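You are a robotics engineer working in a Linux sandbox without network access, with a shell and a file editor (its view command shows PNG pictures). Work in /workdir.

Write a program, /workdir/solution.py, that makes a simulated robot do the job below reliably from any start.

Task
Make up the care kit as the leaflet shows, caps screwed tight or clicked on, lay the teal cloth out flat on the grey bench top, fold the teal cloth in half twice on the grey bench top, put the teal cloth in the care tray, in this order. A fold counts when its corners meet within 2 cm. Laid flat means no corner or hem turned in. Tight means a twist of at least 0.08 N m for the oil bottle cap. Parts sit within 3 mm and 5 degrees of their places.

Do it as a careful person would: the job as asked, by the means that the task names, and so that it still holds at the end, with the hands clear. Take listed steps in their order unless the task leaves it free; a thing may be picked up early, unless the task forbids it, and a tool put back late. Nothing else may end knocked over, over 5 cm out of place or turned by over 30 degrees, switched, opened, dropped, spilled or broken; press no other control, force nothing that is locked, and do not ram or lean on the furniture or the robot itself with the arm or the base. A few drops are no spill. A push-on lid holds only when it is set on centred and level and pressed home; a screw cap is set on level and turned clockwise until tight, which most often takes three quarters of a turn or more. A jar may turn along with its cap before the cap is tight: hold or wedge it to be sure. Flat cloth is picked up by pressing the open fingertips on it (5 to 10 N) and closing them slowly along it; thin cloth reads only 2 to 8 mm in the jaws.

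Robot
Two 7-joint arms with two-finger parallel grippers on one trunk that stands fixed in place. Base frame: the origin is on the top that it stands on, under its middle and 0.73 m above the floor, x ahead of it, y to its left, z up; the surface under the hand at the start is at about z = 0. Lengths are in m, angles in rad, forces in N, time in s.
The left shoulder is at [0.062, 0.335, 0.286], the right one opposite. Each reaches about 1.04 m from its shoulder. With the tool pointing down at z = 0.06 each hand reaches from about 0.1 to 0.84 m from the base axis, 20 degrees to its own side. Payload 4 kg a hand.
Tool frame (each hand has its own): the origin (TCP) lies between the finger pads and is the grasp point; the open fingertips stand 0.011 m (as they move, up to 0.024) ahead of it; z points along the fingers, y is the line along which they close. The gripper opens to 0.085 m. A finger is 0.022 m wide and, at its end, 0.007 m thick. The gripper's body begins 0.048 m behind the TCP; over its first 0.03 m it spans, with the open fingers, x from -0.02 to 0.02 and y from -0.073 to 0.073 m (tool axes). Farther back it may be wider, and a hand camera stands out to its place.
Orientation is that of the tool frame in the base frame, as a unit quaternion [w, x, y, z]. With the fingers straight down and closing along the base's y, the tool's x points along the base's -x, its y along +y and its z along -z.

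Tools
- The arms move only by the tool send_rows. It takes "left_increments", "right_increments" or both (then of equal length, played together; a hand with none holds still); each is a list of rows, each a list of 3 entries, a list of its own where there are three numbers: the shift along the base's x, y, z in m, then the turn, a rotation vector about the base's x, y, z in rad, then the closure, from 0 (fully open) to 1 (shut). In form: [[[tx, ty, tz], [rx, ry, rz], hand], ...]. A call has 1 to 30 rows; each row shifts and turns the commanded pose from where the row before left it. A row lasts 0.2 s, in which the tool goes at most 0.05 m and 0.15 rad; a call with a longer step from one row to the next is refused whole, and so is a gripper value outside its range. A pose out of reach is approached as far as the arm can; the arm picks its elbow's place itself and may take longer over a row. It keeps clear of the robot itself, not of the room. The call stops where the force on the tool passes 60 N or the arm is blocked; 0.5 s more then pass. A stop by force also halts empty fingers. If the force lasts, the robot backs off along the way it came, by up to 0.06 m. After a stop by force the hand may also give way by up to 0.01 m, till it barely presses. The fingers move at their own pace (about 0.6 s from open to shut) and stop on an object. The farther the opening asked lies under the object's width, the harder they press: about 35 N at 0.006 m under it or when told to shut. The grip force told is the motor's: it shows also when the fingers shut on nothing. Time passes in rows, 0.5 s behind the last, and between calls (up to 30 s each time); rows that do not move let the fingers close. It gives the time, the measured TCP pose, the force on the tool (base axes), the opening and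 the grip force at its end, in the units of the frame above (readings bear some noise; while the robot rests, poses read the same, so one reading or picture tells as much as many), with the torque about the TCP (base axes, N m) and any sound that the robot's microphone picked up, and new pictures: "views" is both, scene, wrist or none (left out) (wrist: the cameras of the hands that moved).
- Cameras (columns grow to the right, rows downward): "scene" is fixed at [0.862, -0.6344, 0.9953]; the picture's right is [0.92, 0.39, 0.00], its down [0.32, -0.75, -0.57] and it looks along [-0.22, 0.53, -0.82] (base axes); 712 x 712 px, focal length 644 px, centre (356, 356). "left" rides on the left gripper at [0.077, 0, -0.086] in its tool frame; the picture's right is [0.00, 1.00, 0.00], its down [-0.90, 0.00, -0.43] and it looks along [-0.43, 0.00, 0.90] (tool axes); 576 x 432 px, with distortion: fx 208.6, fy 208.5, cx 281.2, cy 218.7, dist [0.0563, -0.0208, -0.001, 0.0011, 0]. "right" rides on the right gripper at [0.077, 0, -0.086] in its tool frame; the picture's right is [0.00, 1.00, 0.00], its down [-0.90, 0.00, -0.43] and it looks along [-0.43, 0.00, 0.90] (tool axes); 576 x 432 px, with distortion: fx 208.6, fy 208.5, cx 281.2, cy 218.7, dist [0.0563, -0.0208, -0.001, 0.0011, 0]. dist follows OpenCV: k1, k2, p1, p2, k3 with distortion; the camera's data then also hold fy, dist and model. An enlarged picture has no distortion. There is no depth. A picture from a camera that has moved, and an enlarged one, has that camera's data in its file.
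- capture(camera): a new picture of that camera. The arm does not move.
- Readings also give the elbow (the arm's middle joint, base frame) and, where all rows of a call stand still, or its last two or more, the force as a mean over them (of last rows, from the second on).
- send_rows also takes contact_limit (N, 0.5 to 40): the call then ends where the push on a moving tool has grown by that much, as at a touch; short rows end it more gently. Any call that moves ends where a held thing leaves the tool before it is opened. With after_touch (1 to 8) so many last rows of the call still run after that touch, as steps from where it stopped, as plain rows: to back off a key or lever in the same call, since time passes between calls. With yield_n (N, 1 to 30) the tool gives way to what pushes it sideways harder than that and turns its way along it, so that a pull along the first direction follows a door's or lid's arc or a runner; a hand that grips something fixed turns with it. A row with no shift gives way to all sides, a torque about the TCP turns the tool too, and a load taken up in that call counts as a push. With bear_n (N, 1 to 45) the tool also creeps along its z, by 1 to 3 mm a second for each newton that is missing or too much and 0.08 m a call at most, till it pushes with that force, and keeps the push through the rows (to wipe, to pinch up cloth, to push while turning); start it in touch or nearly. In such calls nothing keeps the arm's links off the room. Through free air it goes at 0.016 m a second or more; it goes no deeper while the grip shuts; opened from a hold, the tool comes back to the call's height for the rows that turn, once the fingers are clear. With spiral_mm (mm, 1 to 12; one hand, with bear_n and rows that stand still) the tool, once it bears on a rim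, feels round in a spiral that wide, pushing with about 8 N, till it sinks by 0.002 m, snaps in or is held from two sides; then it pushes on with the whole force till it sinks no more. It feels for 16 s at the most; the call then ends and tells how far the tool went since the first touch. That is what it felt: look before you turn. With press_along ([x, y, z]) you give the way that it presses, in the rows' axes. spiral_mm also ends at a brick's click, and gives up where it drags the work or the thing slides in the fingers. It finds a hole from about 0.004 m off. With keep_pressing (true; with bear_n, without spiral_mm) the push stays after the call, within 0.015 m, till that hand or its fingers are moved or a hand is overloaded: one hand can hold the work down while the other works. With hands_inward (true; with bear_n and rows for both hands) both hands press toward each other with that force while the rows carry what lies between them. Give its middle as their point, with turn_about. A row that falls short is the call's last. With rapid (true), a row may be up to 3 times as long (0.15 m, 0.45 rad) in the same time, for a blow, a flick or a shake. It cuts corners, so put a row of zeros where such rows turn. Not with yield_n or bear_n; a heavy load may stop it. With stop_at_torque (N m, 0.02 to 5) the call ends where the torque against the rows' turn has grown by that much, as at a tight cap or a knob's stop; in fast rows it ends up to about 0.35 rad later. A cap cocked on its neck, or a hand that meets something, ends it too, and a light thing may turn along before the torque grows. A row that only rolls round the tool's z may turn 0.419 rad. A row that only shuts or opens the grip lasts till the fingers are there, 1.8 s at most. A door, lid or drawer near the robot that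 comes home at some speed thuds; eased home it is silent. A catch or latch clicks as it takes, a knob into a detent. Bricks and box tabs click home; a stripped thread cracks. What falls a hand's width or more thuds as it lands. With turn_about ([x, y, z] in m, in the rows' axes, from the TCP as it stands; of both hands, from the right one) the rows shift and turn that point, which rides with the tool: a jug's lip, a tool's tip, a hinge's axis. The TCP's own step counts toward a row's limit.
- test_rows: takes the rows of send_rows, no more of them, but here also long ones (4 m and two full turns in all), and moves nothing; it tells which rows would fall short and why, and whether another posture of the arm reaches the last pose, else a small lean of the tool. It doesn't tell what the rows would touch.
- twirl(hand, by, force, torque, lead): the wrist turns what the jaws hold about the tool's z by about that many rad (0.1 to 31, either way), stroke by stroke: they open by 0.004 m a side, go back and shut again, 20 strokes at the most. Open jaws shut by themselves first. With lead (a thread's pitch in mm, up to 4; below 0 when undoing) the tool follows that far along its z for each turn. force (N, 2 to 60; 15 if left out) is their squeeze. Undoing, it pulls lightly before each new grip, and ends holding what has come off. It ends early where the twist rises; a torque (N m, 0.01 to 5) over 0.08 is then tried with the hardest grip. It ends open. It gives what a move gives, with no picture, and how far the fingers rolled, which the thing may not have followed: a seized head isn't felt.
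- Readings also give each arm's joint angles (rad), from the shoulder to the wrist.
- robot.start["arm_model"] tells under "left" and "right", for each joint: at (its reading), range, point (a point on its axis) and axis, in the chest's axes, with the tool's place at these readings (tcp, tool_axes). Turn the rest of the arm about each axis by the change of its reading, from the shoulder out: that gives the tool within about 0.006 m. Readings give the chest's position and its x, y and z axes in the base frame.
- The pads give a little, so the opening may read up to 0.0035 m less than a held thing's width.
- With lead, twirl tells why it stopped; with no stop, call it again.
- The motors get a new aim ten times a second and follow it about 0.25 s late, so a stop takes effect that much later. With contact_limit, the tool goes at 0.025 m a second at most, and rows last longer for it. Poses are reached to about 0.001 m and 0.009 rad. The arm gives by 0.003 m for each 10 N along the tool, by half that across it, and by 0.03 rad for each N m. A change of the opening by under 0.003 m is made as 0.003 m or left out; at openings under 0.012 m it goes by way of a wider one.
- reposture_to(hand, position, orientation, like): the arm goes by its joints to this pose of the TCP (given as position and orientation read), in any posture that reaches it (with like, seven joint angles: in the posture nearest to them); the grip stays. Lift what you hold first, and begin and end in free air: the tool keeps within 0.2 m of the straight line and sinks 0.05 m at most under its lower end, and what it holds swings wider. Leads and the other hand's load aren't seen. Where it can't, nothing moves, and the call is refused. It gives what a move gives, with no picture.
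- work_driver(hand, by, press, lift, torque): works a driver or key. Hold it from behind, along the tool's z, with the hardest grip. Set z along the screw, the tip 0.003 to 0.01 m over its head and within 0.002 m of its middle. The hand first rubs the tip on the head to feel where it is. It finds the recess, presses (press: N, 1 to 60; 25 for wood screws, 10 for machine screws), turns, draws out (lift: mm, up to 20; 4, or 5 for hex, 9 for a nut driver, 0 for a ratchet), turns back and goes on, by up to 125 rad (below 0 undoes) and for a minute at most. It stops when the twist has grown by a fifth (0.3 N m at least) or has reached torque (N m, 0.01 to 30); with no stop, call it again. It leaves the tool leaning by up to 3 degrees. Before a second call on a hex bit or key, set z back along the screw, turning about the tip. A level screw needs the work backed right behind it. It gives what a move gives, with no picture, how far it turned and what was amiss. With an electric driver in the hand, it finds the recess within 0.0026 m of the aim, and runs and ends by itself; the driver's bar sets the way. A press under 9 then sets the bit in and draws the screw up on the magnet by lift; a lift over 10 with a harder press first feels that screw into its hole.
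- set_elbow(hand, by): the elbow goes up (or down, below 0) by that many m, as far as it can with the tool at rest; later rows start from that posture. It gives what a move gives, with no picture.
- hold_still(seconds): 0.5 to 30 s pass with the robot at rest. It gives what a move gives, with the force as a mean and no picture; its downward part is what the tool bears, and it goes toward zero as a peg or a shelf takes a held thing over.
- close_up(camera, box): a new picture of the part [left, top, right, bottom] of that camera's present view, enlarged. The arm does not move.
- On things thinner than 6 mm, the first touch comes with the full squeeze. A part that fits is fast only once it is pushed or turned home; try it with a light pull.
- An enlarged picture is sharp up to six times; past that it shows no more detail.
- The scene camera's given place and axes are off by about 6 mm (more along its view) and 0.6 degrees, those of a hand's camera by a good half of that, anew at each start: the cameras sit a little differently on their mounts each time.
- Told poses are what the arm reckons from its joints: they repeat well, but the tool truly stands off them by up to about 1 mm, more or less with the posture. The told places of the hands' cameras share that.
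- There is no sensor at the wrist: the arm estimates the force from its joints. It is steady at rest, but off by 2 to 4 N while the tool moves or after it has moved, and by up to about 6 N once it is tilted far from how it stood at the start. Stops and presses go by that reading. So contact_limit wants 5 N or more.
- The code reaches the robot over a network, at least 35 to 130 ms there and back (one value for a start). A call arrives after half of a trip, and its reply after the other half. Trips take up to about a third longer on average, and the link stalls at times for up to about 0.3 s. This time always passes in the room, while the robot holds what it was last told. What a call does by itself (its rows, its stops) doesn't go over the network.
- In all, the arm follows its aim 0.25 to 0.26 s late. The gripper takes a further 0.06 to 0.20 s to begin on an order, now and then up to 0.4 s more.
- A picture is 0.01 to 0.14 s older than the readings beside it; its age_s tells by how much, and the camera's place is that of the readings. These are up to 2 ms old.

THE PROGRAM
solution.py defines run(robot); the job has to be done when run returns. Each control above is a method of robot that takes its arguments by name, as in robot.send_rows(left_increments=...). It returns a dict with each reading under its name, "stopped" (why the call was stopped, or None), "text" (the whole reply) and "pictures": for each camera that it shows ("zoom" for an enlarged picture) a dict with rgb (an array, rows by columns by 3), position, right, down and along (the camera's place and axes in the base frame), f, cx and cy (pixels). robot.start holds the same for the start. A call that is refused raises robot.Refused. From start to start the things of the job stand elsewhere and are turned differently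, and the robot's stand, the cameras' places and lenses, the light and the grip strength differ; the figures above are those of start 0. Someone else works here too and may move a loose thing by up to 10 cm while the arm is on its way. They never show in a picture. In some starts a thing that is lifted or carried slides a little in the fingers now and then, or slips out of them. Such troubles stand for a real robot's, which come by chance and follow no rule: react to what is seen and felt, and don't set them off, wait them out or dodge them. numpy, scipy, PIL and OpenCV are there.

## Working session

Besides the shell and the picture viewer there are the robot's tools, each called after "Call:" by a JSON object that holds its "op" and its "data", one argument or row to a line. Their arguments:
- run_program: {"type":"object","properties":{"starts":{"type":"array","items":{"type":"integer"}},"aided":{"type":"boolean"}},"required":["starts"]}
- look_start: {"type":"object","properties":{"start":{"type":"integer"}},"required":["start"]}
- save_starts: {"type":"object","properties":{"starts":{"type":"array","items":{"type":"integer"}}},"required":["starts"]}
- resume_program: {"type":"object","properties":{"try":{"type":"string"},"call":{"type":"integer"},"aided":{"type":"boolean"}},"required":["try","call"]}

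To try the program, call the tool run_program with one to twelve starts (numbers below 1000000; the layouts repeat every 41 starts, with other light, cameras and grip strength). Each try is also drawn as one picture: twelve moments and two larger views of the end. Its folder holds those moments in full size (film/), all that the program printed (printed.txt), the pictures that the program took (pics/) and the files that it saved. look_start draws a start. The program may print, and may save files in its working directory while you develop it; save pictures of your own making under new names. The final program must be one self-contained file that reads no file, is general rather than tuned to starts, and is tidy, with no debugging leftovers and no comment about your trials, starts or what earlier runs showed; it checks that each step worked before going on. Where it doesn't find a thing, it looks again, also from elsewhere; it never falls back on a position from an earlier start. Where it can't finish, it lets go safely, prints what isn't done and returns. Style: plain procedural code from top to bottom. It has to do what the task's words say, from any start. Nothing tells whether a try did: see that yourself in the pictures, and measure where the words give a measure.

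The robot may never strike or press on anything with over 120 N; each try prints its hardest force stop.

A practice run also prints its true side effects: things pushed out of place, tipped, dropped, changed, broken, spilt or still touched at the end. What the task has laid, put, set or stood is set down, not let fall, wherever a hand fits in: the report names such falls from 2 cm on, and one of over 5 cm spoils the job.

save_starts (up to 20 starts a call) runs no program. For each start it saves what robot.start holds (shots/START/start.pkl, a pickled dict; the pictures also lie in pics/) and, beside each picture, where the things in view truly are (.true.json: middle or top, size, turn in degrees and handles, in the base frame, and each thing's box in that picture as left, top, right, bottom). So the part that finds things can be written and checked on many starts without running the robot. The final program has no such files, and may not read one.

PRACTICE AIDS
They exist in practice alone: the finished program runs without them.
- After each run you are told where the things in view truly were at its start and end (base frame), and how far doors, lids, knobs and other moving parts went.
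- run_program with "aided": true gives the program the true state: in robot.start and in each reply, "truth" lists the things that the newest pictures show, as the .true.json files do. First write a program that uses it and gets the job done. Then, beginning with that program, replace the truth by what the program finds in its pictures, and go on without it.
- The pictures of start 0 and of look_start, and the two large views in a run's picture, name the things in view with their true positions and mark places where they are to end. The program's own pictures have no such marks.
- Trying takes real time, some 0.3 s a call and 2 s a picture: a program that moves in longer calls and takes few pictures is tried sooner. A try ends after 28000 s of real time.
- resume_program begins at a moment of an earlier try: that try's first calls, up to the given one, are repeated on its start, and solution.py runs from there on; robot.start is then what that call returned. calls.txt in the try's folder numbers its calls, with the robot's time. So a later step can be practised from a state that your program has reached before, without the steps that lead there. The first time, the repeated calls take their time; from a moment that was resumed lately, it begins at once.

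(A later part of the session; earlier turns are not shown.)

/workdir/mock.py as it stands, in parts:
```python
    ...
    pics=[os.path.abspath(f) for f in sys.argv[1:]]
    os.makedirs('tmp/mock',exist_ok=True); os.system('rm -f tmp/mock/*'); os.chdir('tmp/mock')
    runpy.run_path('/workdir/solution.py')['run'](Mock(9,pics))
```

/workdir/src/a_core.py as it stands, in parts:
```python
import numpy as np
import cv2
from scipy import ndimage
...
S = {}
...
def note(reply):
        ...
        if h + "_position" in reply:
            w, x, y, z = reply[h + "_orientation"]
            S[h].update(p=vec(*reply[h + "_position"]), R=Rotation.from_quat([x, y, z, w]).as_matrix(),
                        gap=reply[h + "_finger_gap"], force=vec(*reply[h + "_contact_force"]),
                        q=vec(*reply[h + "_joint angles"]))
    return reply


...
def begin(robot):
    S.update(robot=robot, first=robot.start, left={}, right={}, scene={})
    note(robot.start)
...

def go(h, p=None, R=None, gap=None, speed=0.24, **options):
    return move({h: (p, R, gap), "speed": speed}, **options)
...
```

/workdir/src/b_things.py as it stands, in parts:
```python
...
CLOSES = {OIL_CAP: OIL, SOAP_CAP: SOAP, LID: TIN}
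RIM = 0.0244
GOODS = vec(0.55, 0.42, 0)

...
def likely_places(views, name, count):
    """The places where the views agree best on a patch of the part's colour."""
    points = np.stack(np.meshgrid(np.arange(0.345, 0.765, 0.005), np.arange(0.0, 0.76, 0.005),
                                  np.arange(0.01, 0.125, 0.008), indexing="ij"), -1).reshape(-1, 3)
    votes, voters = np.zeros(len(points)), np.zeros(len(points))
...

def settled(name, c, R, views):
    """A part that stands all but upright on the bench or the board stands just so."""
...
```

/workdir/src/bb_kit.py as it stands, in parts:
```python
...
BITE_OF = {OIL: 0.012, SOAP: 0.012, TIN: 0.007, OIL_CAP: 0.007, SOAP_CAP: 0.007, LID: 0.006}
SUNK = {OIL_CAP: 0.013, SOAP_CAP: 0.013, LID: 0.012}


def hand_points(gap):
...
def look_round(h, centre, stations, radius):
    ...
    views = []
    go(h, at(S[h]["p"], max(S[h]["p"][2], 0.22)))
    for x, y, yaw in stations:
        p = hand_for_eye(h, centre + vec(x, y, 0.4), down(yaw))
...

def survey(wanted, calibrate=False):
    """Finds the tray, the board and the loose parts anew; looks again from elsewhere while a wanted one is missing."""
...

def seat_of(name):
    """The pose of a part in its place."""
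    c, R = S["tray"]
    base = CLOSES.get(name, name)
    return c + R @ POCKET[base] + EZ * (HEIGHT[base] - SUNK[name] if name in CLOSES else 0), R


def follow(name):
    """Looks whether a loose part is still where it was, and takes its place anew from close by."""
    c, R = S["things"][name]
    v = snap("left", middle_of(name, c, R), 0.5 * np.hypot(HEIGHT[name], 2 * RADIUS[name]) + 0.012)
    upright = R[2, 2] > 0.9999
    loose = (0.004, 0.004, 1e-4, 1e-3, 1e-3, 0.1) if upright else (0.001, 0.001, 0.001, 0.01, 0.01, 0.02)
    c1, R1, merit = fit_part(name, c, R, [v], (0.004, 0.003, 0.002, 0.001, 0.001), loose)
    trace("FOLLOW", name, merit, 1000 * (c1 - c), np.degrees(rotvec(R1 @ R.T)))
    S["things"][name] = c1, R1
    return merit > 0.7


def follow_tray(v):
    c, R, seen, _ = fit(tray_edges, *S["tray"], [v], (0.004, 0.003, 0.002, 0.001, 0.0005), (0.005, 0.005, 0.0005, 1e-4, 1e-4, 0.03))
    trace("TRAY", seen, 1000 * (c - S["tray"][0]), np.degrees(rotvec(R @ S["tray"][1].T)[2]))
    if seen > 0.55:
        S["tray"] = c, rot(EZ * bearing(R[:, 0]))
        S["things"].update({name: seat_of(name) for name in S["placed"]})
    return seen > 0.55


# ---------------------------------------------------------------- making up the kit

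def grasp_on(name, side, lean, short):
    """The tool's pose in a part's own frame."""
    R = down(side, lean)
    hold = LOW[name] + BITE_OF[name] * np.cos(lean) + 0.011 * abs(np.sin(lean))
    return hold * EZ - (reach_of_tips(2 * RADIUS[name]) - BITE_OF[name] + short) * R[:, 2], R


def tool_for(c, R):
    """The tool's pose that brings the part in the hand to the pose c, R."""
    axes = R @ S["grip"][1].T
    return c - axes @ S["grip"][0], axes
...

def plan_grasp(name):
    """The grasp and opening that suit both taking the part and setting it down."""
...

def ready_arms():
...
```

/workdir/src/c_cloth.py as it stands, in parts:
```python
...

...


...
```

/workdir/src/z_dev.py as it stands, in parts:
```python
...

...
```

View /workdir/tmp/m.png

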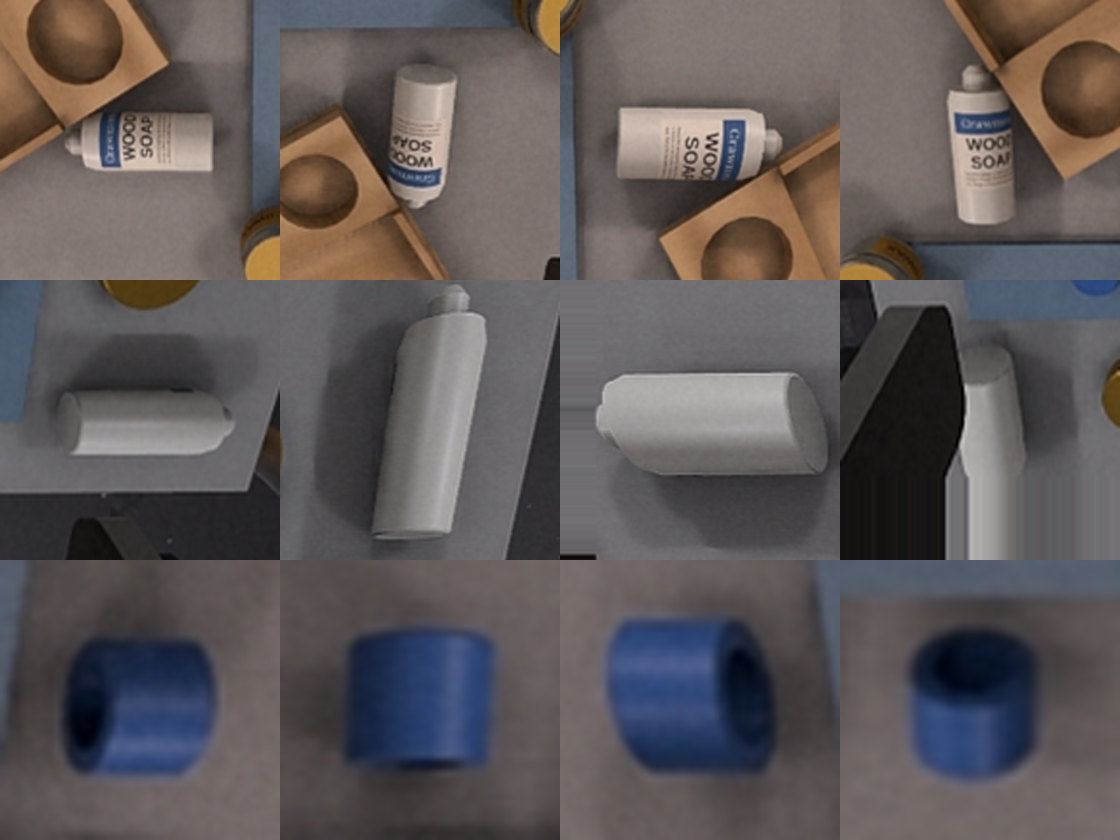

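```bash
cd /workdir; cp -r src tmp/src_016; python3 - <<'E'
import re
s=open('src/b_things.py').read()
s=s.replace('''RIM = 0.0244
''','''LABEL = {OIL: (0.04, 0.55, -1, 0.25), SOAP: (0.063, 1.3, -1, -0.3), TIN: (0.018, 1.17, 1, 0.6)}
RIM = 0.0244
''')
s=s.replace('''np.arange(0.345, 0.765, 0.005), np.arange(0.0, 0.76, 0.005),
                                  np.arange(0.01, 0.125, 0.008), indexing="ij"), -1).reshape(-1, 3)''','''np.arange(0.345, 0.765, 0.005), np.arange(-0.42, 0.34, 0.005) + views[0]["p"][1],
                                  np.arange(0.01, 0.125, 0.008), indexing="ij"), -1).reshape(-1, 3)''')
s=s.replace('''np.arange(-0.42, 0.34, 0.005) + views[0]["p"][1],''','''np.arange(-0.38, 0.38, 0.005) + middle,''')
s=s.replace('''    points = np.stack(np.meshgrid(np.arange(0.345''','''    middle = min(0.38, np.mean([v["p"][1] for v in views]))
    points = np.stack(np.meshgrid(np.arange(0.345''')
a=s.index('def settled(')
s=s[:a]+'''def in_compartment(p):
    q = (p - S["tray"][0]) @ S["tray"][1]
    return abs(q[0]) < 0.093 and -0.129 < q[1] < 0.059


def settled(name, c, R, views):
    """A part that stands all but upright on the bench, the board or the tray's floor stands just so."""
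    floor = S["tray"][0][2] + (0.006 if in_compartment(c) else 0.008 * (c[2] > 0.004))
    if R[2, 2] < np.cos(0.085) or abs(c[2] - floor) > 0.002:
        return c, R
    c = at(middle_of(name, c, R), floor)
    return fit_part(name, c, frame(EZ, R[:, 1]), views, (0.002, 0.001, 0.001), (0.01, 0.01, 1e-4, 1e-3, 1e-3, 0.4))[:2]


def colours_on(name, points, normals, v):
    """The logarithms of the colours at points of a part's surface, and how squarely each is seen."""
    facing = ((v["p"] - points) * normals).sum(1) / np.linalg.norm(v["p"] - points, axis=1)
    uv = project(v, points)
    others = {n: pose for n, pose in S["things"].items() if n != name and norm(middle_of(n, *pose) - v["p"]) < norm(points[0] - v["p"])}
    colours = np.log((sample(smooth(v), uv[None])[0] + 2) / S[v["camera"]]["white"])
    return colours, np.maximum(facing - 0.1, 0) * in_picture(v, uv) * unhidden(points, v, others)


def right_way_round(name, c, R, views):
    """Turns a part's own frame so that a label faces along its -y and a cap's dark, open end along its -z."""
    turns = np.arange(120) * np.pi / 60
    around = np.array([heading(a) for a in turns])
    if name in CLOSES:
        evidence = 0.0
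        for v in views:
            for end in (1, -1):
                face = middle_of(name, c, R) + end * R[:, 2] * HEIGHT[name] / 2
                ring, weight = colours_on(name, face + 0.85 * RADIUS[name] * around @ R.T, end * R[:, 2], v)
                core, _ = colours_on(name, face + 0.3 * RADIUS[name] * around @ R.T, end * R[:, 2], v)
                evidence += end * weight.mean() * (np.median(ring.max(1)) - np.median(core.max(1)) - 0.2)
        trace("MOUTH", name, evidence)
        return (c + R[:, 2] * HEIGHT[name], R * (1, -1, -1)) if evidence > 0 else (c, R)
    height, half, sign, warmth = LABEL[name]
    normals = around.round() * (abs(around) > 0.71) if name == OIL else around
    surface = RADIUS[name] * around / (abs(around).max(1)[:, None] if name == OIL else 1) + height * EZ
    votes = np.zeros(len(turns))
    for v in views:
        colours, weight = colours_on(name, c + surface @ R.T, normals @ R.T, v)
        votes += weight * np.clip(sign * (colours[:, 0] - colours[:, 2] - warmth) / 0.25, -1, 1)
    choices = turns[::30] if name == OIL else turns
    apart = abs(wrap(turns - choices[:, None]))
    label = choices[np.argmax(((apart < half) | (name == OIL) & (apart > np.pi - half)) @ votes)]
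    return c, R @ rot(EZ * (label + np.pi / 2))


def search_for(name, views):
    """Tries the part standing, leaning and lying at the places of its colour; gives the best fit."""
    tilts = (0.8, np.pi / 2) if name in (OIL, SOAP) else (np.pi / 2,)
    stances = [rot(EZ * yaw) for yaw in (0, 0.5, 1)] + [rot(EZ * a) @ rot(EY * tilt) for tilt in tilts for a in np.arange(12) * np.pi / 6]
    shows = HEIGHT[name] * {OIL: 0.5, SOAP: 0.6, TIN: 1.0}.get(name, 0.7)
    best = (None, None, 0.0)
    for place in likely_places(views, name, 3):
        tries = []
        for R in stances:
            c = place - shows * R[:, 2]
            c = c - EZ * ((c + PIECES[name][0] @ R.T)[:, 2].min() - 0.004) * (place[2] < shows + 0.04)
            if name != SOAP:
                c, R, _, _ = fit(edges_of(name), c, R, views, (0.016, 0.01, 0.006),
                                 [0.015] * 3 + [0.05, 0.05, 0.4 if name == OIL else 1e-4], lambda v: 30 * tinted(v, name))
            tries.append(fit_part(name, c, R, views, (0.012, 0.008, 0.005, 0.003) if name == SOAP else (0.003,)))
        for c, R, _ in sorted(tries, key=lambda t: -t[2])[:4]:
            for slide in (0, -0.012, 0.012, -0.024, 0.024) if name in (OIL, SOAP) else (0,):
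                found = fit_part(name, c + slide * R[:, 2], R, views, (0.006, 0.004, 0.003, 0.002, 0.001))
                best = max(best, found, key=lambda t: t[2])
        if best[2] > 0.95:
            break
    return best


def find_part(name, views):
    """Looks for a part where it was last, and else all over the pictures."""
    best = (None, None, 0.0)
    if name in S["things"]:
        c, R = S["things"].pop(name)
        best = fit_part(name, c, R, views, (0.004, 0.003, 0.002, 0.001), above=(RIM + 0.002) * (name in S["placed"]))
    if best[2] < 0.95:
        best = max(best, search_for(name, views), key=lambda t: t[2])
    if best[2] > 0.6:
        c, R = best[:2]
        if name not in S["placed"]:
            c, R = right_way_round(name, *fit_part(name, c, R, views, (0.002, 0.001, 0.001))[:2], views)
            c, R = settled(name, c, R, views)
        S["things"][name] = c, R
    trace("found", name, best[2])
'''
open('src/b_things.py','w').write(s)

s=open('src/bb_kit.py').read()
a=s.index('def survey(')
s=s[:a]+'''def seat_of(name):
    """The pose of a part in its place."""
    c, R = S["tray"]
    base = CLOSES.get(name, name)
    return c + R @ POCKET[base] + EZ * (HEIGHT[base] - SUNK[name] if name in CLOSES else 0), R


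def off_seat(name):
    """How far a part is beside its place, how far above it, and how far it leans."""
    c, R = S["things"][name]
    off = middle_of(name, c, R) - middle_of(name, *seat_of(name))
    return norm(off[:2]), off[2], np.arccos(min(R[2, 2], 1))


def is_home(name):
    beside, above, lean = off_seat(name)
    return beside < 0.003 and abs(above) < 0.002 and lean < 0.08 + 0.06 * (name in CLOSES)


def survey():
    """Finds the tray, the board and the parts anew, and looks again from elsewhere while something is missing."""
    stations = ((-0.08, 0, 0), (-0.02, 0.13, -np.pi / 2), (0.05, 0, -np.pi), (-0.02, -0.15, -1.5 * np.pi))
    known, missing = dict(S["things"]), ["tray"]
    for shift in (0, 0.08, -0.16, -0.4):
        views = look_round("left", GOODS + shift * EY, stations, 0.28)
        if "tray" in missing:
            calibrate = "mount" not in S["left"]
            if calibrate:
                set_white(views)
            if not find_tray(views, calibrate):
                continue
            S["things"].update({name: seat_of(name) for name in S["placed"]})
            board = rectangle(views, "board", 0.008)
            if board:
                S["board"] = board[0], rot(EZ * board[1])
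            capped = [CLOSES[name] for name in S["placed"] if name in CLOSES]
            missing = [name for name in (OIL, TIN, LID, OIL_CAP, SOAP_CAP, SOAP) if name not in capped and name != S["held"]]
        for name in missing:
            find_part(name, views)
        missing = [name for name in missing if name not in S["things"]]
        if not missing:
            break
    trace("survey")
    if missing:
        raise Failed("not found: " + ", ".join(missing))
    S["placed"] = [name for name in S["placed"] if is_home(name)]


def follow(name):
    """Looks whether a loose part is still where it was, and takes its place anew from close by."""
    c, R = S["things"][name]
    v = snap("left", middle_of(name, c, R), 0.5 * np.hypot(HEIGHT[name], 2 * RADIUS[name]) + 0.012)
    upright = R[2, 2] > 0.9999
    loose = (0.004, 0.004, 1e-4, 1e-3, 1e-3, 0.1) if upright else (0.001, 0.001, 0.001, 0.01, 0.01, 0.02)
    c1, R1, merit = fit_part(name, c, R, [v], (0.004, 0.003, 0.002, 0.001, 0.001), loose)
    trace("FOLLOW", name, merit, 1000 * (c1 - c), np.degrees(rotvec(R1 @ R.T)))
    S["things"][name] = c1, R1
    return merit > 0.7


def follow_tray(v):
    c, R, seen, _ = fit(tray_edges, *S["tray"], [v], (0.004, 0.003, 0.002, 0.001, 0.0005), (0.005, 0.005, 0.0005, 1e-4, 1e-4, 0.03))
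    trace("TRAY", seen, 1000 * (c - S["tray"][0]), np.degrees(rotvec(R @ S["tray"][1].T)[2]))
    if seen > 0.5:
        S["tray"] = c, rot(EZ * bearing(R[:, 0]))
        S["things"].update({name: seat_of(name) for name in S["placed"]})
    return seen > 0.5


# ---------------------------------------------------------------- making up the kit

def grasp_on(name, side, lean, low, short):
    """The tool's pose in a part's own frame."""
    R = down(side, lean)
    hold = low + BITE_OF[name] * np.cos(lean) + 0.011 * abs(np.sin(lean))
    bite = BITE_OF[name]
    if abs(lean) > 1:
        hold, bite = (low - 0.008 if name in (OIL, SOAP) else HEIGHT[name] / 2), 0.007
    return hold * EZ - (reach_of_tips(2 * RADIUS[name]) - bite + short) * R[:, 2], R


def tool_for(c, R):
    """The tool's pose that brings the part in the hand to the pose c, R."""
    axes = R @ S["grip"][1].T
    return c - axes @ S["grip"][0], axes


def ways_to_set(name, grasp, aside, before=()):
    """Poses for a part held in this grasp, on its seat or aside in the tray's compartment, the easiest first."""
    points, ways = grasp[0] + hand_points(2 * RADIUS[name] + 0.008) @ grasp[1].T, []
    stance = np.eye(3)
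    if aside and grasp[1][2, 2] > -0.6:
        up = -unit(grasp[1][:, 2] * (1, 1, 0))
        stance = np.array([-EZ, np.cross(up, -EZ), up])
    for yaw in np.arange(0, 2 * np.pi, np.pi / 2 if name == OIL and not aside else np.pi / 12):
        c, R = seat_of(name)[0], S["tray"][1] @ rot(EZ * yaw) @ stance
        if aside:
            c = S["tray"][0] + S["tray"][1] @ vec(0, -0.04, 0.006) - at(R[:, 2], 0) * HEIGHT[name] / 2
            c = c + EZ * RADIUS[name] * (R[2, 2] < 0.5)
        p, axes = c + R @ grasp[0], R @ grasp[1]
        clear = room(c + points @ R.T, (name, "tray", CLOSES.get(name)))
        most, turns = roll_along("left", [*before, (p, axes)])
        cost = 3 * strain("left", p + 0.035 * EZ, axes) + 300 * max(0, 0.012 - clear) + 0.06 * sum(turns) + 2 * max(0, most - 2.6)
        if aside:
            cost += 2 + (R[2, 2] < 0.5) * (2.5 + R[0, 2])
        elif name in CLOSES:
            cost += 0.5 * (axes[:, 1] @ S["tray"][1][:, 0]) ** 2 + 20 * max(0, 0.9 + axes[2, 2])
        else:
            cost += 0.9 * min(1, 3 * abs(np.sin(yaw) if name == OIL else wrap(yaw)))
        ways.append((cost, c, R))
    return sorted(ways, key=lambda way: way[0])


def ways_to_take(name):
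    """Grasps that keep clear of all else, each with its cost and the opening to come in with."""
    c, R = S["things"][name]
    width, ways = 2 * RADIUS[name], []
    mine = [name, CLOSES.get(name)] if off_seat(name)[0] < 0.02 else [name]
    sides = np.arange(4) * np.pi / 2 if name == OIL else bearing(np.cross(R[2], EZ)) + np.arange(24) * np.pi / 12
    lows = (LOW[name], LOW[name] - 0.02) if name in (OIL, SOAP) else (LOW[name],)
    leans = np.radians([0, 12, -12, 24, -24, 36, -36, 48, -48, 90, -90, 132, -132])
    for lean, side, low in itertools.product(leans, sides, lows):
        axes = R @ down(side, lean)
        tilt = np.arccos(min(-axes[2, 2], 1))
        if tilt > 0.96 or (low < LOW[name] and abs(lean) < 0.8):
            continue
        for short, slack in ((0, 0.02), (0, 0.009), (0.003, 0.02), (0.003, 0.009)):
            grasp = grasp_on(name, side, lean, low, short)
            p = c + R @ grasp[0]
            points = p + np.vstack([hand_points(width + slack), hand_points(width)[:60]]) @ axes.T
            clear = min(room(points, (*mine, "bench", "board")), room(points - 0.04 * axes[:, 2], mine), room(points, mine) + 0.004)
            if clear > 0.001:
                cost = min(lean ** 2 + 1.2 * abs(lean), 1.7) + 0.7 * tilt ** 2 + 0.7 * axes[2, 1] ** 2 + 150 * short + 20 * (LOW[name] - low)
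                cost += 3 * strain("left", p - 0.06 * axes[:, 2], axes) + 500 * max(0, 0.006 - clear) + 20 * max(0, 0.02 - clear)
                ways.append((cost + 20 * (0.02 - slack), grasp, width + slack))
            if clear > 0.005:
                break
    return sorted(ways, key=lambda way: way[0])


def plan_grasp(name):
    """The grasp and opening that suit both taking a part and setting it down; and whether it has to go aside first."""
    c, R = S["things"][name]
    plans = []
    for cost, grasp, gap in ways_to_take(name):
        if len(plans) > 8 and cost > min(plan[0] for plan in plans):
            break
        pose = c + R @ grasp[0], R @ grasp[1]
        for aside in (False, True) if grasp[1][2, 2] < -0.6 else (True,):
            if not (aside and R[2, 2] > 0.95 and in_compartment(c)):
                plans.append((cost + ways_to_set(name, grasp, aside, [pose])[0][0], grasp, gap, aside, pose))
    for cost, grasp, gap, aside, (p, axes) in sorted(plans, key=lambda plan: plan[0])[:8]:
        if reachable({"left": (p - 0.06 * axes[:, 2], axes)}, {"left": (p,)}):
            trace("PLAN", name, cost, np.degrees(np.arccos(-grasp[1][2, 2])), gap, aside, axes[:, 2], np.degrees(yaw_of(axes)))
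            return grasp, gap, aside
    raise Failed("there is no way to take the " + name)


def holding(name):
    return abs(S["left"]["gap"] - 2 * RADIUS[name] + 0.002) < 0.005


def let_go(name, by=0.075):
    """Opens the left hand a little and draws it back along its fingers."""
    go("left", gap=2 * RADIUS[name] + 0.01)
    go("left", S["left"]["p"] - by * S["left"]["R"][:, 2], speed=0.15)
    S["held"] = None


def take(name, grasp, gap):
    depth = ((np.vstack(PIECES[name]) - grasp[0]) @ -grasp[1][:, 2]).max()
    for back in (depth + 0.085, depth + 0.04, 0):
        c, R = S["things"][name]
        axes = R @ grasp[1]
        p = c + R @ grasp[0] - back * axes[:, 2]
        if back > depth + 0.05:
            arrived = travel(p, leaned("left", p, axes), gap)
        else:
            arrived = done(go("left", p, axes, speed=0.15 if back else 0.1))
        if not arrived or (back and not follow(name)):
            go("left", S["left"]["p"] - 0.05 * S["left"]["R"][:, 2])
            return False
    go("left", gap=0.0)
    trace("GRIP", name, S["left"]["gap"], S["left"]["force"])
    if not holding(name):
        let_go(name)
        return False
    p, axes = S["left"]["p"], S["left"]["R"]
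    own = frame(axes.T @ R[:, 2] * (1, 0, 1), grasp[1][1])
    height = (p - c) @ R[:, 2]
    S["grip"] = axes.T @ (c + R[:, 2] * height - p) * (1, 0, 1) - own[:, 2] * height, own
    S["held"] = name
    del S["things"][name]
    return True


def in_hand():
    return S["left"]["p"] + S["left"]["R"] @ S["grip"][0], S["left"]["R"] @ S["grip"][1]


def check_grip(name):
    """Looks how the part sits in the fingers; only a clear slide is let change more than its sideways place."""
    c, R = in_hand()
    v = snap("left", middle_of(name, c, R), 0.5 * np.hypot(HEIGHT[name], 2 * RADIUS[name]) + 0.012)
    across = abs(R.T @ S["left"]["R"][:, 1]) * (1, 1, 0)
    fine = (0.003, 0.002, 0.001, 0.0005)
    near = fit_part(name, c, R, [v], (0.004, *fine), (0.003, 0.003, 1e-5, 1e-5, 1e-5, 0.005))
    loose = (*(0.008 - 0.006 * across), *(0.005 + 0.15 * across))
    free = max((fit_part(name, c - drop * EZ, R, [v], (0.006, 0.004, *fine), loose) for drop in (0, 0.006, 0.012)), key=lambda t: t[2])
    shift = norm(middle_of(name, *free[:2]) - middle_of(name, *near[:2]))
    tilt = HEIGHT[name] * norm(free[1][:, 2] - R[:, 2])
    slid = free[2] > near[2] + 0.1 and max(shift, tilt) > 0.003
    trace("INHAND", name, near[2], 1000 * (near[0] - c), free[2], 1000 * (free[0] - c), np.degrees(rotvec(free[1] @ R.T)), slid)
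    c, R, _ = free if slid else near
    trace("img", "hand", drawn(v, name, c, R))
    S["grip"] = S["left"]["R"].T @ (c - S["left"]["p"]), S["left"]["R"].T @ R


def steer(c, R):
    """Brings the part in the hand to a pose, making up for what the arm falls short by."""
    p, axes = tool_for(c, R)
    left = S["left"]
    go("left", left["aim"] + p - left["p"], axes @ left["R"].T @ left["aim_R"], speed=0.1)


def best_way(name, aside):
    return ways_to_set(name, (-S["grip"][1].T @ S["grip"][0], S["grip"][1].T), aside)[0][1:]


def set_aside(name):
    """Sets the part in the hand down in the tray's compartment, from where it can be taken anew."""
    c, R = best_way(name, True)
    if travel(*tool_for(c + 0.035 * EZ, R), load=name):
        go("left", S["left"]["aim"] - 0.045 * EZ, contact_limit=6)
    S["things"][name] = in_hand()
    let_go(name)


def set_in(name):
    """Carries the part in the hand to its place and lowers it till it bears; tells whether it went in."""
    own = S["tray"][1].T @ best_way(name, False)[1]
    depth = SUNK.get(name, RIM - 0.006)

    def above(height):
        return seat_of(name)[0] + EZ * (depth + height), S["tray"][1] @ own

    def went_in():
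        trace("DEPTH", name, 1000 * (in_hand()[0] - seat_of(name)[0]))
        return in_hand()[0][2] - seat_of(name)[0][2] < BEARS_AT[name]

    if not travel(*tool_for(*above(0.018)), load=name) or not holding(name):
        return False
    check_grip(name)
    S["things"][name] = in_hand()
    seen = follow_tray(snap("left", at(seat_of(name)[0], RIM), 0.11, 0.0))
    del S["things"][name]
    if not seen:
        survey()
        return False
    for height in (0.005, 0.003):
        steer(*above(height))
    trace("AIM", 1000 * (in_hand()[0] - above(height)[0]), np.degrees(rotvec(in_hand()[1] @ above(0)[1].T)))
    go("left", S["left"]["aim"] - EZ * (depth + 0.006), contact_limit=8)
    if holding(name) and not went_in():
        move({"left": (), "rows": 2}, bear_n=10, spiral_mm=2.5, press_along=[0, 0, -1])
    if holding(name) and not went_in():
        go("left", S["left"]["p"] + 0.02 * EZ, speed=0.1)
        return False
    return holding(name)


def clicks(force):
    reply = move({"left": (), "rows": 8}, bear_n=force, press_along=[0, 0, -1])
    return "heard:" in reply["text"]


def press_home(name):
    """Presses a cap that sits on its container home with the shut fingertips."""
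    top = seat_of(name)[0] + EZ * (HEIGHT[name] + reach_of_tips(0))
    if not travel(top + 0.015 * EZ, down(yaw_of(S["left"]["R"])), 0.0):
        return False
    go("left", top - 0.004 * EZ, contact_limit=6)
    clicked = clicks(20) or clicks(36)
    height = S["left"]["p"][2] - top[2]
    trace("PRESS", name, clicked, height)
    go("left", S["left"]["p"] + 0.04 * EZ)
    return clicked or height < 0.0005


def screw_tight():
    """Takes the oil bottle's cap from straight above and turns it till the twist rises."""
    cap = middle_of(OIL_CAP, *S["things"][OIL_CAP])
    p = cap + EZ * (grasp_on(OIL_CAP, 0, 0, LOW[OIL_CAP], 0)[0][2] - HEIGHT[OIL_CAP] / 2)
    R, gap = down(yaw_of(S["left"]["R"])), 2 * RADIUS[OIL_CAP] + 0.01
    if norm(S["left"]["p"] - p) > 0.03 and not travel(p + 0.04 * EZ, R, gap):
        return False
    go("left", p, R, gap, speed=0.1)
    to_go = 2 * np.pi * off_seat(OIL_CAP)[1] / 0.003
    for by in (float(np.clip(to_go, 1.5, 11.5)), 1.5, 1.5, 1.5, 1.5, 1.5):
        reply = note(S["robot"].twirl(hand="left", by=by, force=20, torque=0.13, lead=3))
        resync("left")
        S["left"]["grip"] = closure(S["left"]["gap"])
        trace("TWIRL", reply["fingers rolled"], reply["stopped"], S["left"]["p"])
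        if reply["stopped"]:
            break
    let_go(OIL_CAP)
    return "twist" in (reply["stopped"] or "")


def put_in_place(name):
    """One go at a part; tells whether it felt as it should."""
    beside, above, lean = off_seat(name)
    if name in CLOSES and beside < 0.003 and above < BEARS_AT[name] and lean < 0.14:
        return screw_tight() if name == OIL_CAP else press_home(name)
    grasp, gap, aside = plan_grasp(name)
    if not take(name, grasp, gap):
        return False
    if aside or not any(holding(name) and set_in(name) for _ in range(3)):
        set_aside(name) if holding(name) else let_go(name)
        return False
    S["things"][name] = in_hand()
    if name == OIL_CAP:
        S["things"][name] = at(seat_of(name)[0], min(in_hand()[0][2], seat_of(name)[0][2] + 0.006)), seat_of(name)[1]
        go("left", gap=2 * RADIUS[name] + 0.01)
        return screw_tight()
    clicked = name not in CLOSES or clicks(17)
    let_go(name)
    return clicked or press_home(name)


def ready_arms():
    move({h: (at(S[h]["p"], 0.33), None, OPEN) for h in HANDS}, {"right": (vec(0.45, -0.22, 0.33), down(-np.pi / 2))})
    if abs(S["left"]["q"][0] - 0.5) > 0.8 or S["left"]["q"][6] > 0:
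        x, y, z, w = Rotation.from_matrix(down(-np.pi)).as_quat()
        note(S["robot"].reposture_to(hand="left", position=[0.5, 0.42, 0.33], orientation=[w, x, y, z],
                                     like=[0.4, 0.4, 0.5, 1.5, -0.2, 1.3, 0.3]))
        resync("left")


def make_kit():
    """Stands the containers in their pockets and closes them; each part counts once it is both felt and seen home."""
    for _ in range(24):
        survey()
        todo = [name for name in (TIN, OIL, SOAP, OIL_CAP, SOAP_CAP, LID) if name not in S["placed"]]
        if not todo:
            return
        if put_in_place(todo[0]):
            S["placed"].append(todo[0])
    raise Failed("not in place: " + ", ".join(todo))
'''
s=s.replace('''SUNK = {OIL_CAP: 0.013, SOAP_CAP: 0.013, LID: 0.012}
''','''SUNK = {OIL_CAP: 0.013, SOAP_CAP: 0.013, LID: 0.012}
BEARS_AT = {OIL: 0.006, SOAP: 0.006, TIN: 0.006, OIL_CAP: 0.0085, SOAP_CAP: 0.005, LID: 0.006}
''')
s=s.replace('    known, missing = dict(S["things"]), ["tray"]\n','    missing = ["tray"]\n')
s=s.replace('''    go(h, at(S[h]["p"], max(S[h]["p"][2], 0.22)))
''','''    go(h, at(S[h]["p"], max(S[h]["p"][2], 0.22)), gap=None if S["held"] else OPEN)
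''')
open('src/bb_kit.py','w').write(s)
s=open('src/a_core.py').read()
s=s.replace('import numpy as np\n','import itertools\n\nimport numpy as np\n',1)
s=s.replace('left={}, right={}, scene={})','left={}, right={}, scene={}, things={}, placed=[], held=None)')
s=s.replace('''def go(h,''','''def done(reply):
    return reply["done"]


def go(h,''')
open('src/a_core.py','w').write(s)
s=open('src/c_cloth.py').read()
s=s.replace('''def done(reply):
    return reply["done"]


''','')
open('src/c_cloth.py','w').write(s)
s=open('src/z_dev.py').read()
s=s.replace('''    elif kind=='img':''','''    elif kind=='found':
        n=a[0]; t=TRUTH.get(TN[n])
        if n not in S['things']: log('NOTFOUND',*a)
        else:
            c,R=S['things'][n]
            log('found',n,a[1],middle_of(n,c,R),'tilt %.1f yaw %.0f'%(np.degrees(np.arccos(min(1,R[2,2]))),np.degrees(bearing(R[:,0]))),*(('err',np.round(1000*(middle_of(n,c,R)-t['centre']),1),t['tilt'],t['yaw']) if t else ()))
    elif kind=='survey':
        log('SURVEY t=%d'%(time.time()-T0),[(n,np.round(np.array(off_seat(n))*(1000,1000,57),1)) for n in S['placed'][-1:] if n in S['things']])
    elif kind=='img':''')
open('src/z_dev.py','w').write(s)
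E
cat > exp/k2.py <<'E'
def run(robot):
    dev_begin(robot)
    try: ready_arms(); make_kit()
    except Failed as e: log('FAILED',e); print('FAILED',e)
    for k,t in TRUTH.items():
        if k in TN.values() or k=='care tray': log('END',t)
E
./build.sh exp/k2.py
cat > tmp/t10.py <<'E'
import sys,os,time
sys.path.insert(0,'/workdir')
from mock import *
pics=lambda s:[os.path.abspath(f'/workdir/runs/014_start{s}/v{k:03d}.pkl') for k in range(1,5)]
os.makedirs('tmp/mock',exist_ok=True); os.system('rm -f tmp/mock/*'); os.chdir('tmp/mock')
class M(Mock):
    def reposture_to(s,hand,position,orientation,like): s.r[hand+'_position']=position; s.r[hand+'_orientation']=orientation; s.r[hand+'_joint angles']=like; return dict(s.r)
    def hold_still(s,seconds): return dict(s.r)
for s in eval(sys.argv[1]):
    G={}; exec(compile(open('/workdir/solution.py').read(),'solution.py','exec'),G); S=G['S']
    G['dev_begin'](M(s,pics(s))); G['log']('START',s)
    G['TRUTH'].update(pickle.load(open(f'/workdir/runs/014_start{s}/v018.pkl','rb'))['truth']); G['keep_truth']=lambda r:None
    G['ready_arms'](); G['survey']()
    for n in G['NAMES']:
        t=time.time()
        try: G['plan_grasp'](n)
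        except G['Failed'] as e: G['log']('FAILED',e)
        if time.time()-t>3: G['log']('slow',time.time()-t)
E
cat mock.py | head -40; python3 tmp/t10.py "(1,3,7,8,12,13,16,18,29)"; grep -v "^  " tmp/mock/log.txt | cut -c1-150
```

```text
1494 solution.py
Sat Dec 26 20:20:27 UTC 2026
import sys,os,pickle,glob,numpy as np,runpy
from scipy.spatial.transform import Rotation as Ro
from tools import *
class Mock:
    class Refused(Exception): pass
    def __init__(s,n,pics):
        s.start=start(n); s.r={k:v for k,v in s.start.items() if k not in('pictures','arm_model')}; s.pics=pics; s.k=0; s.r['text']='chest axes\n'
    def send_rows(s,left_increments=None,right_increments=None,**o):
        for h,rows in (('left',left_increments),('right',right_increments)):
            if not rows: continue
            assert len(rows)<=30
            p=np.array(s.r[h+'_position']); w,x,y,z=s.r[h+'_orientation']; R=Ro.from_quat([x,y,z,w])
            for t,r,g in rows:
                assert np.linalg.norm(t)<=0.0501*(3 if o.get('rapid') else 1) and np.linalg.norm(r)<=0.1501*3,(t,r)
                p=p+t; R=Ro.from_rotvec(r)*R
            x,y,z,w=R.as_quat(); s.r[h+'_position']=p.tolist(); s.r[h+'_orientation']=[w,x,y,z]; s.r[h+'_finger_gap']=max(0.0019,0.085*(1-g))
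        s.r['clock']+=1; s.r['stopped']=None
        return dict(s.r)
    def capture(s,camera): return dict(s.r)
    def test_rows(s,**o): return {'text':'every row is in reach','stopped':None}
    def close_up(s,camera,box):
        f=s.pics[s.k%len(s.pics)]; s.k+=camera!='scene'; v=pickle.load(open(f,'rb'))
        pic=dict(rgb=rd(f[:-3]+'png'),position=v['told_p'],right=v['told_R'][:,0],down=v['told_R'][:,1],along=v['told_R'][:,2],f=v['f'],cx=v['cx'],cy=v['cy'])
        return dict(s.r,pictures={'zoom':pic})
if __name__=='__main__':
    pics=[os.path.abspath(f) for f in sys.argv[1:]]
    os.makedirs('tmp/mock',exist_ok=True); os.system('rm -f tmp/mock/*'); os.chdir('tmp/mock')
    runpy.run_path('/workdir/solution.py')['run'](Mock(9,pics))
START 1
TRAY [0.5094, 0.3016, 0.0] 0.056 0.9839 (0.0989 0.3597 0.1142 0.9839) [0.0006, 0.0005, 0.0012, 0.0012, -0.0059, 0.0037]
found oil bottle 1.2097 [0.4011, 0.5182, 0.0503] tilt 49.9 yaw -90 err [-0.9, -0.8, 0.3] 50 -90.0
found tin 1.4796 [0.6435, 0.5186, 0.0281] tilt 0.0 yaw 96 err [-0.5, 0.6, 0.1] 0 90.0
MOUTH tin lid -0.4958
found tin lid 1.2569 [0.5651, 0.6703, 0.0067] tilt 0.0 yaw 57 err [-0.9, 0.3, -0.3] 0 134.0
MOUTH oil bottle cap -0.7388
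found oil bottle cap 1.1658 [0.4895, 0.4763, 0.014] tilt 25.1 yaw 55 err [-0.5, 0.3, 0.0] 24 15.0
MOUTH soap bottle cap -0.7863
found soap bottle cap 1.3989 [0.5863, 0.5704, 0.0174] tilt 0.0 yaw -0 err [-0.7, 0.4, -0.6] 0 -74.0
found soap bottle 1.2236 [0.5424, 0.4981, 0.0542] tilt 0.0 yaw 168 err [-0.6, 0.1, 0.2] 0 166.0
SURVEY t=3 ()
PLAN oil bottle 2.1293 48.0 0.0618 False [0.0325, -0.0103, -0.9994] 0.4167
PLAN soap bottle 0.1772 0.0 0.0559 False [0.0, 0.0001, -1.0] 85.8923
PLAN tin 0.1207 0.0 0.0741 False [0.0001, 0.0001, -1.0] 67.8647
PLAN oil bottle cap 0.5059 0.0 0.0486 False [0.0023, 0.4249, -0.9052] 76.0508
PLAN soap bottle cap 0.3356 0.0 0.0459 False [0.0, -0.0, -1.0] 4.5238
PLAN tin lid 0.5163 0.0 0.0743 False [-0.0, 0.0, -1.0] 87.3311
START 3
TRAY [0.5648, 0.3032, 0.0003] 1.71 0.9943 (0.061 0.9943 0.1446 0.4406) [-0.001, -0.0017, 0.0051, -0.0005, 0.003, -0.0044]
found oil bottle 1.2719 [0.4769, 0.4644, 0.0609] tilt 0.0 yaw 90 err [0.9, 0.4, -0.1] 0 90.0
found tin 1.2887 [0.6955, 0.5505, 0.0266] tilt 15.8 yaw -94 err [1.5, 0.5, 0.6] 15 -90.0
MOUTH tin lid -0.5766
found tin lid 1.2005 [0.5289, 0.5707, 0.0131] tilt 15.4 yaw 28 err [0.9, 0.7, 0.1] 15 -32.0
MOUTH oil bottle cap -0.5925
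found oil bottle cap 1.1655 [0.4448, 0.5187, 0.0166] tilt 0.0 yaw 57 err [0.8, 0.7, -0.4] 0 32.0
MOUTH soap bottle cap -0.7934
found soap bottle cap 1.4262 [0.6155, 0.6207, 0.0097] tilt 0.0 yaw 29 err [1.5, 0.7, -0.3] 0 -170.0
found soap bottle 1.1755 [0.561, 0.4644, 0.0545] tilt 0.0 yaw 93 err [1.0, 0.4, 0.5] 0 90.0
SURVEY t=3 ()
PLAN oil bottle 0.0084 0.0 0.0618 False [-0.0, 0.0, -1.0] -0.0355
PLAN soap bottle 0.0103 0.0 0.0559 False [0.0001, -0.0001, -1.0] -5.1551
PLAN tin 1.0518 24.0 0.0741 False [0.1331, -0.1008, -0.986] -192.5137
PLAN oil bottle cap 0.6712 12.0 0.0486 False [0.1301, -0.1622, -0.9781] -51.2796
PLAN soap bottle cap 0.3251 0.0 0.0459 False [0.0, -0.0, -1.0] -6.2793
PLAN tin lid 0.3993 0.0 0.0743 False [0.0089, -0.2654, -0.9641] -73.5918
START 7
TRAY [0.5223, 0.2925, 0.0] 1.5631 0.9979 (0.0457 0.9979 0.1293 0.4429) [-0.001, 0.0012, 0.0014, -0.0019, -0.004, 0.0079]
found oil bottle 1.3058 [0.4768, 0.4638, 0.0607] tilt 0.0 yaw 90 err [0.8, -0.2, -0.3] 0 90.0
found tin 1.4413 [0.6967, 0.455, 0.0268] tilt 15.2 yaw -29 err [0.7, -2.0, 0.8] 14 -31.0
MOUTH tin lid -0.5944
found tin lid 1.3858 [0.6255, 0.6166, 0.0068] tilt 0.0 yaw 29 err [1.5, -0.4, -0.2] 0 33.0
MOUTH oil bottle cap -0.6454
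found oil bottle cap 1.2754 [0.477, 0.5384, 0.0164] tilt 0.0 yaw 57 err [1.0, 0.4, -0.6] 0 90.0
MOUTH soap bottle cap -0.8543
found soap bottle cap 1.3789 [0.5377, 0.6017, 0.0095] tilt 0.0 yaw 0 err [1.7, -0.3, -0.5] 0 90.0
found soap bottle 1.2289 [0.561, 0.4636, 0.0543] tilt 0.0 yaw 93 err [1.0, -0.4, 0.3] 0 90.0
SURVEY t=4 ()
PLAN oil bottle 0.0947 0.0 0.0618 False [-0.0002, 0.0002, -1.0] -0.2314
PLAN soap bottle 0.0671 0.0 0.0559 False [-0.0, 0.0, -1.0] 29.7112
PLAN tin 1.0643 24.0 0.0741 False [0.0256, 0.289, -0.957] 46.5085
PLAN oil bottle cap 0.4495 0.0 0.0486 False [-0.0, -0.0, -1.0] -54.5021
PLAN soap bottle cap 0.2656 0.0 0.0459 False [-0.0, 0.0, -1.0] 79.8743
PLAN tin lid 0.2835 0.0 0.0743 False [-0.0, 0.0, -1.0] -264.1533
START 8
TRAY [0.5377, 0.2186, 0.0001] 0.5401 0.9565 (0.0836 0.4215 0.0895 0.9565) [0.0007, -0.0018, 0.0009, 0.0005, -0.0036, 0.0096]
found oil bottle 1.3105 [0.4747, 0.464, 0.0607] tilt 0.0 yaw 90 err [-1.3, -0.0, -0.3] 0 90.0
found tin 1.5 [0.6799, 0.454, 0.0282] tilt 0.0 yaw -70 err [-1.1, -0.0, 0.2] 0 -71.0
MOUTH tin lid -0.5241
found tin lid 1.3566 [0.6356, 0.5706, 0.0144] tilt 14.3 yaw 57 err [-1.4, -0.4, 1.4] 15 -73.0
MOUTH oil bottle cap -0.5581
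found oil bottle cap 1.3705 [0.4624, 0.5223, 0.0164] tilt 0.0 yaw 29 err [-1.6, 0.3, -0.6] 0 176.0
MOUTH soap bottle cap -0.8363
found soap bottle cap 1.4322 [0.5612, 0.6136, 0.0095] tilt 0.0 yaw 29 err [-0.8, 0.6, -0.5] 0 -135.0
found soap bottle 1.1031 [0.6036, 0.3635, 0.0185] tilt 90.1 yaw 179 err [-1.4, -0.5, 0.5] 90 179.0
SURVEY t=4 ()
PLAN oil bottle 0.0618 0.0 0.0618 False [-0.0001, 0.0003, -1.0] 89.9742
PLAN soap bottle 5.9442 90.0 0.0559 True [0.0, 0.0009, -1.0] 88.9567
PLAN tin 0.2577 0.0 0.0741 False [0.0, 0.0, -1.0] -54.8059
PLAN oil bottle cap 0.6631 12.0 0.0486 False [0.0062, -0.2078, -0.9781] -268.2813
PLAN soap bottle cap 0.2986 0.0 0.0459 False [-0.0, 0.0, -1.0] 77.0798
PLAN tin lid 0.5453 12.0 0.0743 False [0.1043, -0.0658, -0.9924] 61.0537
START 12
TRAY [0.5136, 0.2371, 0.0001] -1.4785 0.9837 (0.0584 0.4098 0.0511 0.9837) [0.0009, -0.0042, -0.0011, -0.0025, 0.0006, -0.0011]
found oil bottle 1.2675 [0.6183, 0.4408, 0.0606] tilt 0.0 yaw -159 err [-1.7, -1.2, -0.4] 0 21.0
found tin 1.3577 [0.687, 0.5164, 0.0255] tilt 15.6 yaw 117 err [-2.0, -1.6, -0.5] 14 75.0
MOUTH tin lid -0.6688
found tin lid 1.249 [0.5347, 0.54, 0.0148] tilt 0.0 yaw 57 err [-2.3, -1.0, -0.2] 0 -49.0
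MOUTH oil bottle cap -0.7608
found oil bottle cap 1.2136 [0.4543, 0.4819, 0.0164] tilt 0.0 yaw 0 err [-1.7, -1.1, -0.6] 0 159.0
MOUTH soap bottle cap -0.8381
found soap bottle cap 1.3901 [0.5985, 0.6132, 0.0095] tilt 0.0 yaw 0 err [-1.5, -0.8, -0.5] 0 -81.0
found soap bottle 1.2361 [0.5242, 0.4422, 0.0543] tilt 0.0 yaw -141 err [-1.8, -0.8, 0.3] 0 168.0
SURVEY t=3 ()
PLAN oil bottle 0.1503 0.0 0.0618 False [0.0001, 0.0003, -1.0] 20.8992
PLAN soap bottle 0.1268 0.0 0.0559 False [-0.0002, -0.0, -1.0] 24.9172
PLAN tin 1.2552 24.0 0.0741 False [-0.0682, 0.3492, -0.9346] -117.9595
PLAN oil bottle cap 0.2846 0.0 0.0486 False [0.0, -0.0, -1.0] -254.6993
PLAN soap bottle cap 0.2605 0.0 0.0459 False [0.0, 0.0, -1.0] 82.5473
PLAN tin lid 0.4044 0.0 0.0743 False [-0.0, -0.0, -1.0] -250.7247
START 13
TRAY [0.5482, 0.2384, 0.0003] -0.1079 0.9718 (0.0778 0.3484 0.1669 0.9718) [-0.0004, -0.0015, 0.0053, 0.003, -0.0011, -0.0018]
found oil bottle 1.3018 [0.4753, 0.4793, 0.0609] tilt 0.0 yaw 153 err [0.3, -0.7, -0.1] 0 153.0
found tin 1.4895 [0.6556, 0.4457, 0.0285] tilt 0.0 yaw -133 err [0.6, -0.3, 0.5] 0 -129.0
MOUTH tin lid -0.5537
found tin lid 1.3166 [0.6132, 0.5812, 0.0127] tilt 10.8 yaw 28 err [0.2, -0.8, 1.7] 11 -4.0
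MOUTH oil bottle cap -0.4331
found oil bottle cap 1.4509 [0.4676, 0.5705, 0.0154] tilt 26.6 yaw 55 err [0.6, -1.5, 1.4] 28 -67.0
MOUTH soap bottle cap -0.8452
found soap bottle cap 1.4474 [0.5453, 0.5478, 0.0177] tilt 0.0 yaw -0 err [0.3, -0.2, -0.3] 0 -145.0
found soap bottle 1.2447 [0.5384, 0.4423, 0.0546] tilt 0.0 yaw 75 err [0.4, -0.7, 0.6] 0 -13.0
SURVEY t=3 ()
PLAN oil bottle 0.1444 0.0 0.0618 False [0.0001, 0.0002, -1.0] -27.061
PLAN soap bottle 0.1857 0.0 0.0559 False [-0.0, -0.0, -1.0] -5.8086
PLAN tin 0.2447 0.0 0.0741 False [0.0001, 0.0, -1.0] -269.202
PLAN oil bottle cap 0.4882 0.0 0.0486 False [-0.0008, -0.4471, -0.8945] 89.8935
PLAN soap bottle cap 0.3334 0.0 0.0459 False [-0.0, 0.0, -1.0] 6.489
PLAN tin lid 0.3497 0.0 0.0743 False [-0.0031, -0.1871, -0.9823] 89.0386
START 16
TRAY [0.5353, 0.2999, 0.0002] 1.6512 0.9927 (0.0546 0.9927 0.1348 0.4259) [-0.0032, -0.0021, 0.0028, 0.0011, -0.0051, 0.0124]
found oil bottle 1.2577 [0.4964, 0.5311, 0.0608] tilt 0.0 yaw -162 err [0.4, -0.9, -0.2] 0 19.0
found tin 1.4839 [0.6984, 0.4747, 0.0263] tilt 13.3 yaw -26 err [0.4, -2.3, 1.3] 13 -30.0
MOUTH tin lid -0.6291
found tin lid 1.4028 [0.5881, 0.6182, 0.0069] tilt 0.0 yaw 0 err [1.1, -1.8, -0.1] 0 120.0
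MOUTH oil bottle cap -0.6975
found oil bottle cap 1.1942 [0.4391, 0.5192, 0.0166] tilt 0.0 yaw 57 err [0.1, -0.8, -0.4] 0 -98.0
MOUTH soap bottle cap -0.811
found soap bottle cap 1.4048 [0.6095, 0.5213, 0.0176] tilt 0.0 yaw 57 err [0.5, -1.7, -0.4] 0 36.0
found soap bottle 0.9969 [0.6809, 0.631, 0.0188] tilt 91.0 yaw -180 err [0.9, -2.0, 0.8] 90 180.0
SURVEY t=3 ()
PLAN oil bottle 0.1277 0.0 0.0618 False [0.0001, -0.0003, -1.0] -251.7407
PLAN soap bottle 5.7854 90.0 0.0559 True [0.2586, -0.0209, -0.9658] 89.4798
PLAN tin 0.9951 12.0 0.0741 False [-0.0318, 0.0526, -0.9981] -163.1381
PLAN oil bottle cap 0.9958 12.0 0.0486 False [0.1961, 0.0692, -0.9781] -160.5732
PLAN soap bottle cap 0.2562 0.0 0.0459 False [-0.0, -0.0, -1.0] -264.3809
PLAN tin lid 0.2773 0.0 0.0743 False [0.0, 0.0, -1.0] 86.0105
START 18
TRAY [0.5564, 0.2978, -0.0002] 1.4915 0.9778 (0.082 0.4362 0.0885 0.9778) [0.0025, 0.0014, -0.0017, -0.007, -0.0018, 0.003]
found oil bottle 1.2936 [0.4745, 0.4643, 0.0604] tilt 0.0 yaw 90 err [-1.5, 0.3, -0.6] 0 90.0
found tin 1.4995 [0.6427, 0.4687, 0.0279] tilt 0.0 yaw 108 err [-1.3, 0.7, -0.1] 0 90.0
MOUTH tin lid -0.6753
found tin lid 1.2847 [0.6135, 0.5365, 0.0145] tilt 0.0 yaw 29 err [-1.5, 0.5, -0.5] 0 90.0
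MOUTH oil bottle cap -0.5433
found oil bottle cap 1.3871 [0.429, 0.5713, 0.0128] tilt 17.6 yaw 29 err [-2.0, 0.3, -0.2] 19 -20.0
MOUTH soap bottle cap -0.835
found soap bottle cap 1.3608 [0.5077, 0.6072, 0.0092] tilt 0.0 yaw 57 err [-1.3, 0.2, -0.8] 0 30.0
found soap bottle 1.1879 [0.5586, 0.4645, 0.054] tilt 0.0 yaw 92 err [-1.4, 0.5, -0.0] 0 90.0
SURVEY t=3 ()
PLAN oil bottle 0.0051 0.0 0.0618 False [-0.0, -0.0, -1.0] 0.1519
PLAN soap bottle 0.0134 0.0 0.0559 False [0.0, -0.0, -1.0] 6.6376
PLAN tin 0.0572 0.0 0.0741 False [0.0001, 0.0, -1.0] -32.0739
PLAN oil bottle cap 0.7422 12.0 0.0486 False [0.0254, -0.1144, -0.9931] -215.7998
PLAN soap bottle cap 0.3349 0.0 0.0459 False [-0.0, 0.0, -1.0] 19.4214
PLAN tin lid 0.3725 0.0 0.0743 False [-0.0, -0.0, -1.0] -89.895
START 29
TRAY [0.5485, 0.2658, 0.0001] 0.1371 0.9611 (0.0598 0.3571 0.099 0.9611) [-0.0005, -0.0011, 0.0024, -0.0002, 0.0024, 0.0012]
found oil bottle 1.1013 [0.3976, 0.5177, 0.0542] tilt 39.5 yaw -90 err [0.6, -0.3, 0.2] 40 -90.0
found tin 1.4957 [0.6764, 0.4926, 0.0282] tilt 0.0 yaw 36 err [0.4, -0.4, 0.2] 0 33.0
MOUTH tin lid -0.5588
found tin lid 1.2858 [0.6406, 0.5857, 0.0107] tilt 9.7 yaw 28 err [0.6, -0.3, -0.3] 10 -61.0
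MOUTH oil bottle cap -0.4551
found oil bottle cap 1.3762 [0.4945, 0.5728, 0.0138] tilt 23.7 yaw 0 err [0.5, -0.2, -0.2] 25 -172.0
MOUTH soap bottle cap -0.1932
found soap bottle cap 1.4278 [0.5676, 0.5888, 0.0121] tilt 88.0 yaw 90 err [0.6, -0.2, -0.9] 90 -1.0
found soap bottle 1.2472 [0.5543, 0.4507, 0.0543] tilt 0.0 yaw 132 err [0.3, -0.3, 0.3] 0 -161.0
SURVEY t=4 ()
PLAN oil bottle 1.4864 36.0 0.0618 False [0.0617, -0.0011, -0.9981] 0.0604
PLAN soap bottle 0.1317 0.0 0.0559 False [-0.0001, 0.0001, -1.0] 1.3471
PLAN tin 0.0341 0.0 0.0741 False [0.0001, 0.0001, -1.0] 4.433
PLAN oil bottle cap 0.5352 0.0 0.0486 False [0.0198, -0.4015, -0.9156] -267.174
PLAN soap bottle cap 5.6153 90.0 0.0459 True [0.0001, 0.0341, -0.9994] -90.0879
PLAN tin lid 0.6644 12.0 0.0743 False [0.0001, 0.0402, -0.9992] -90.1271
```

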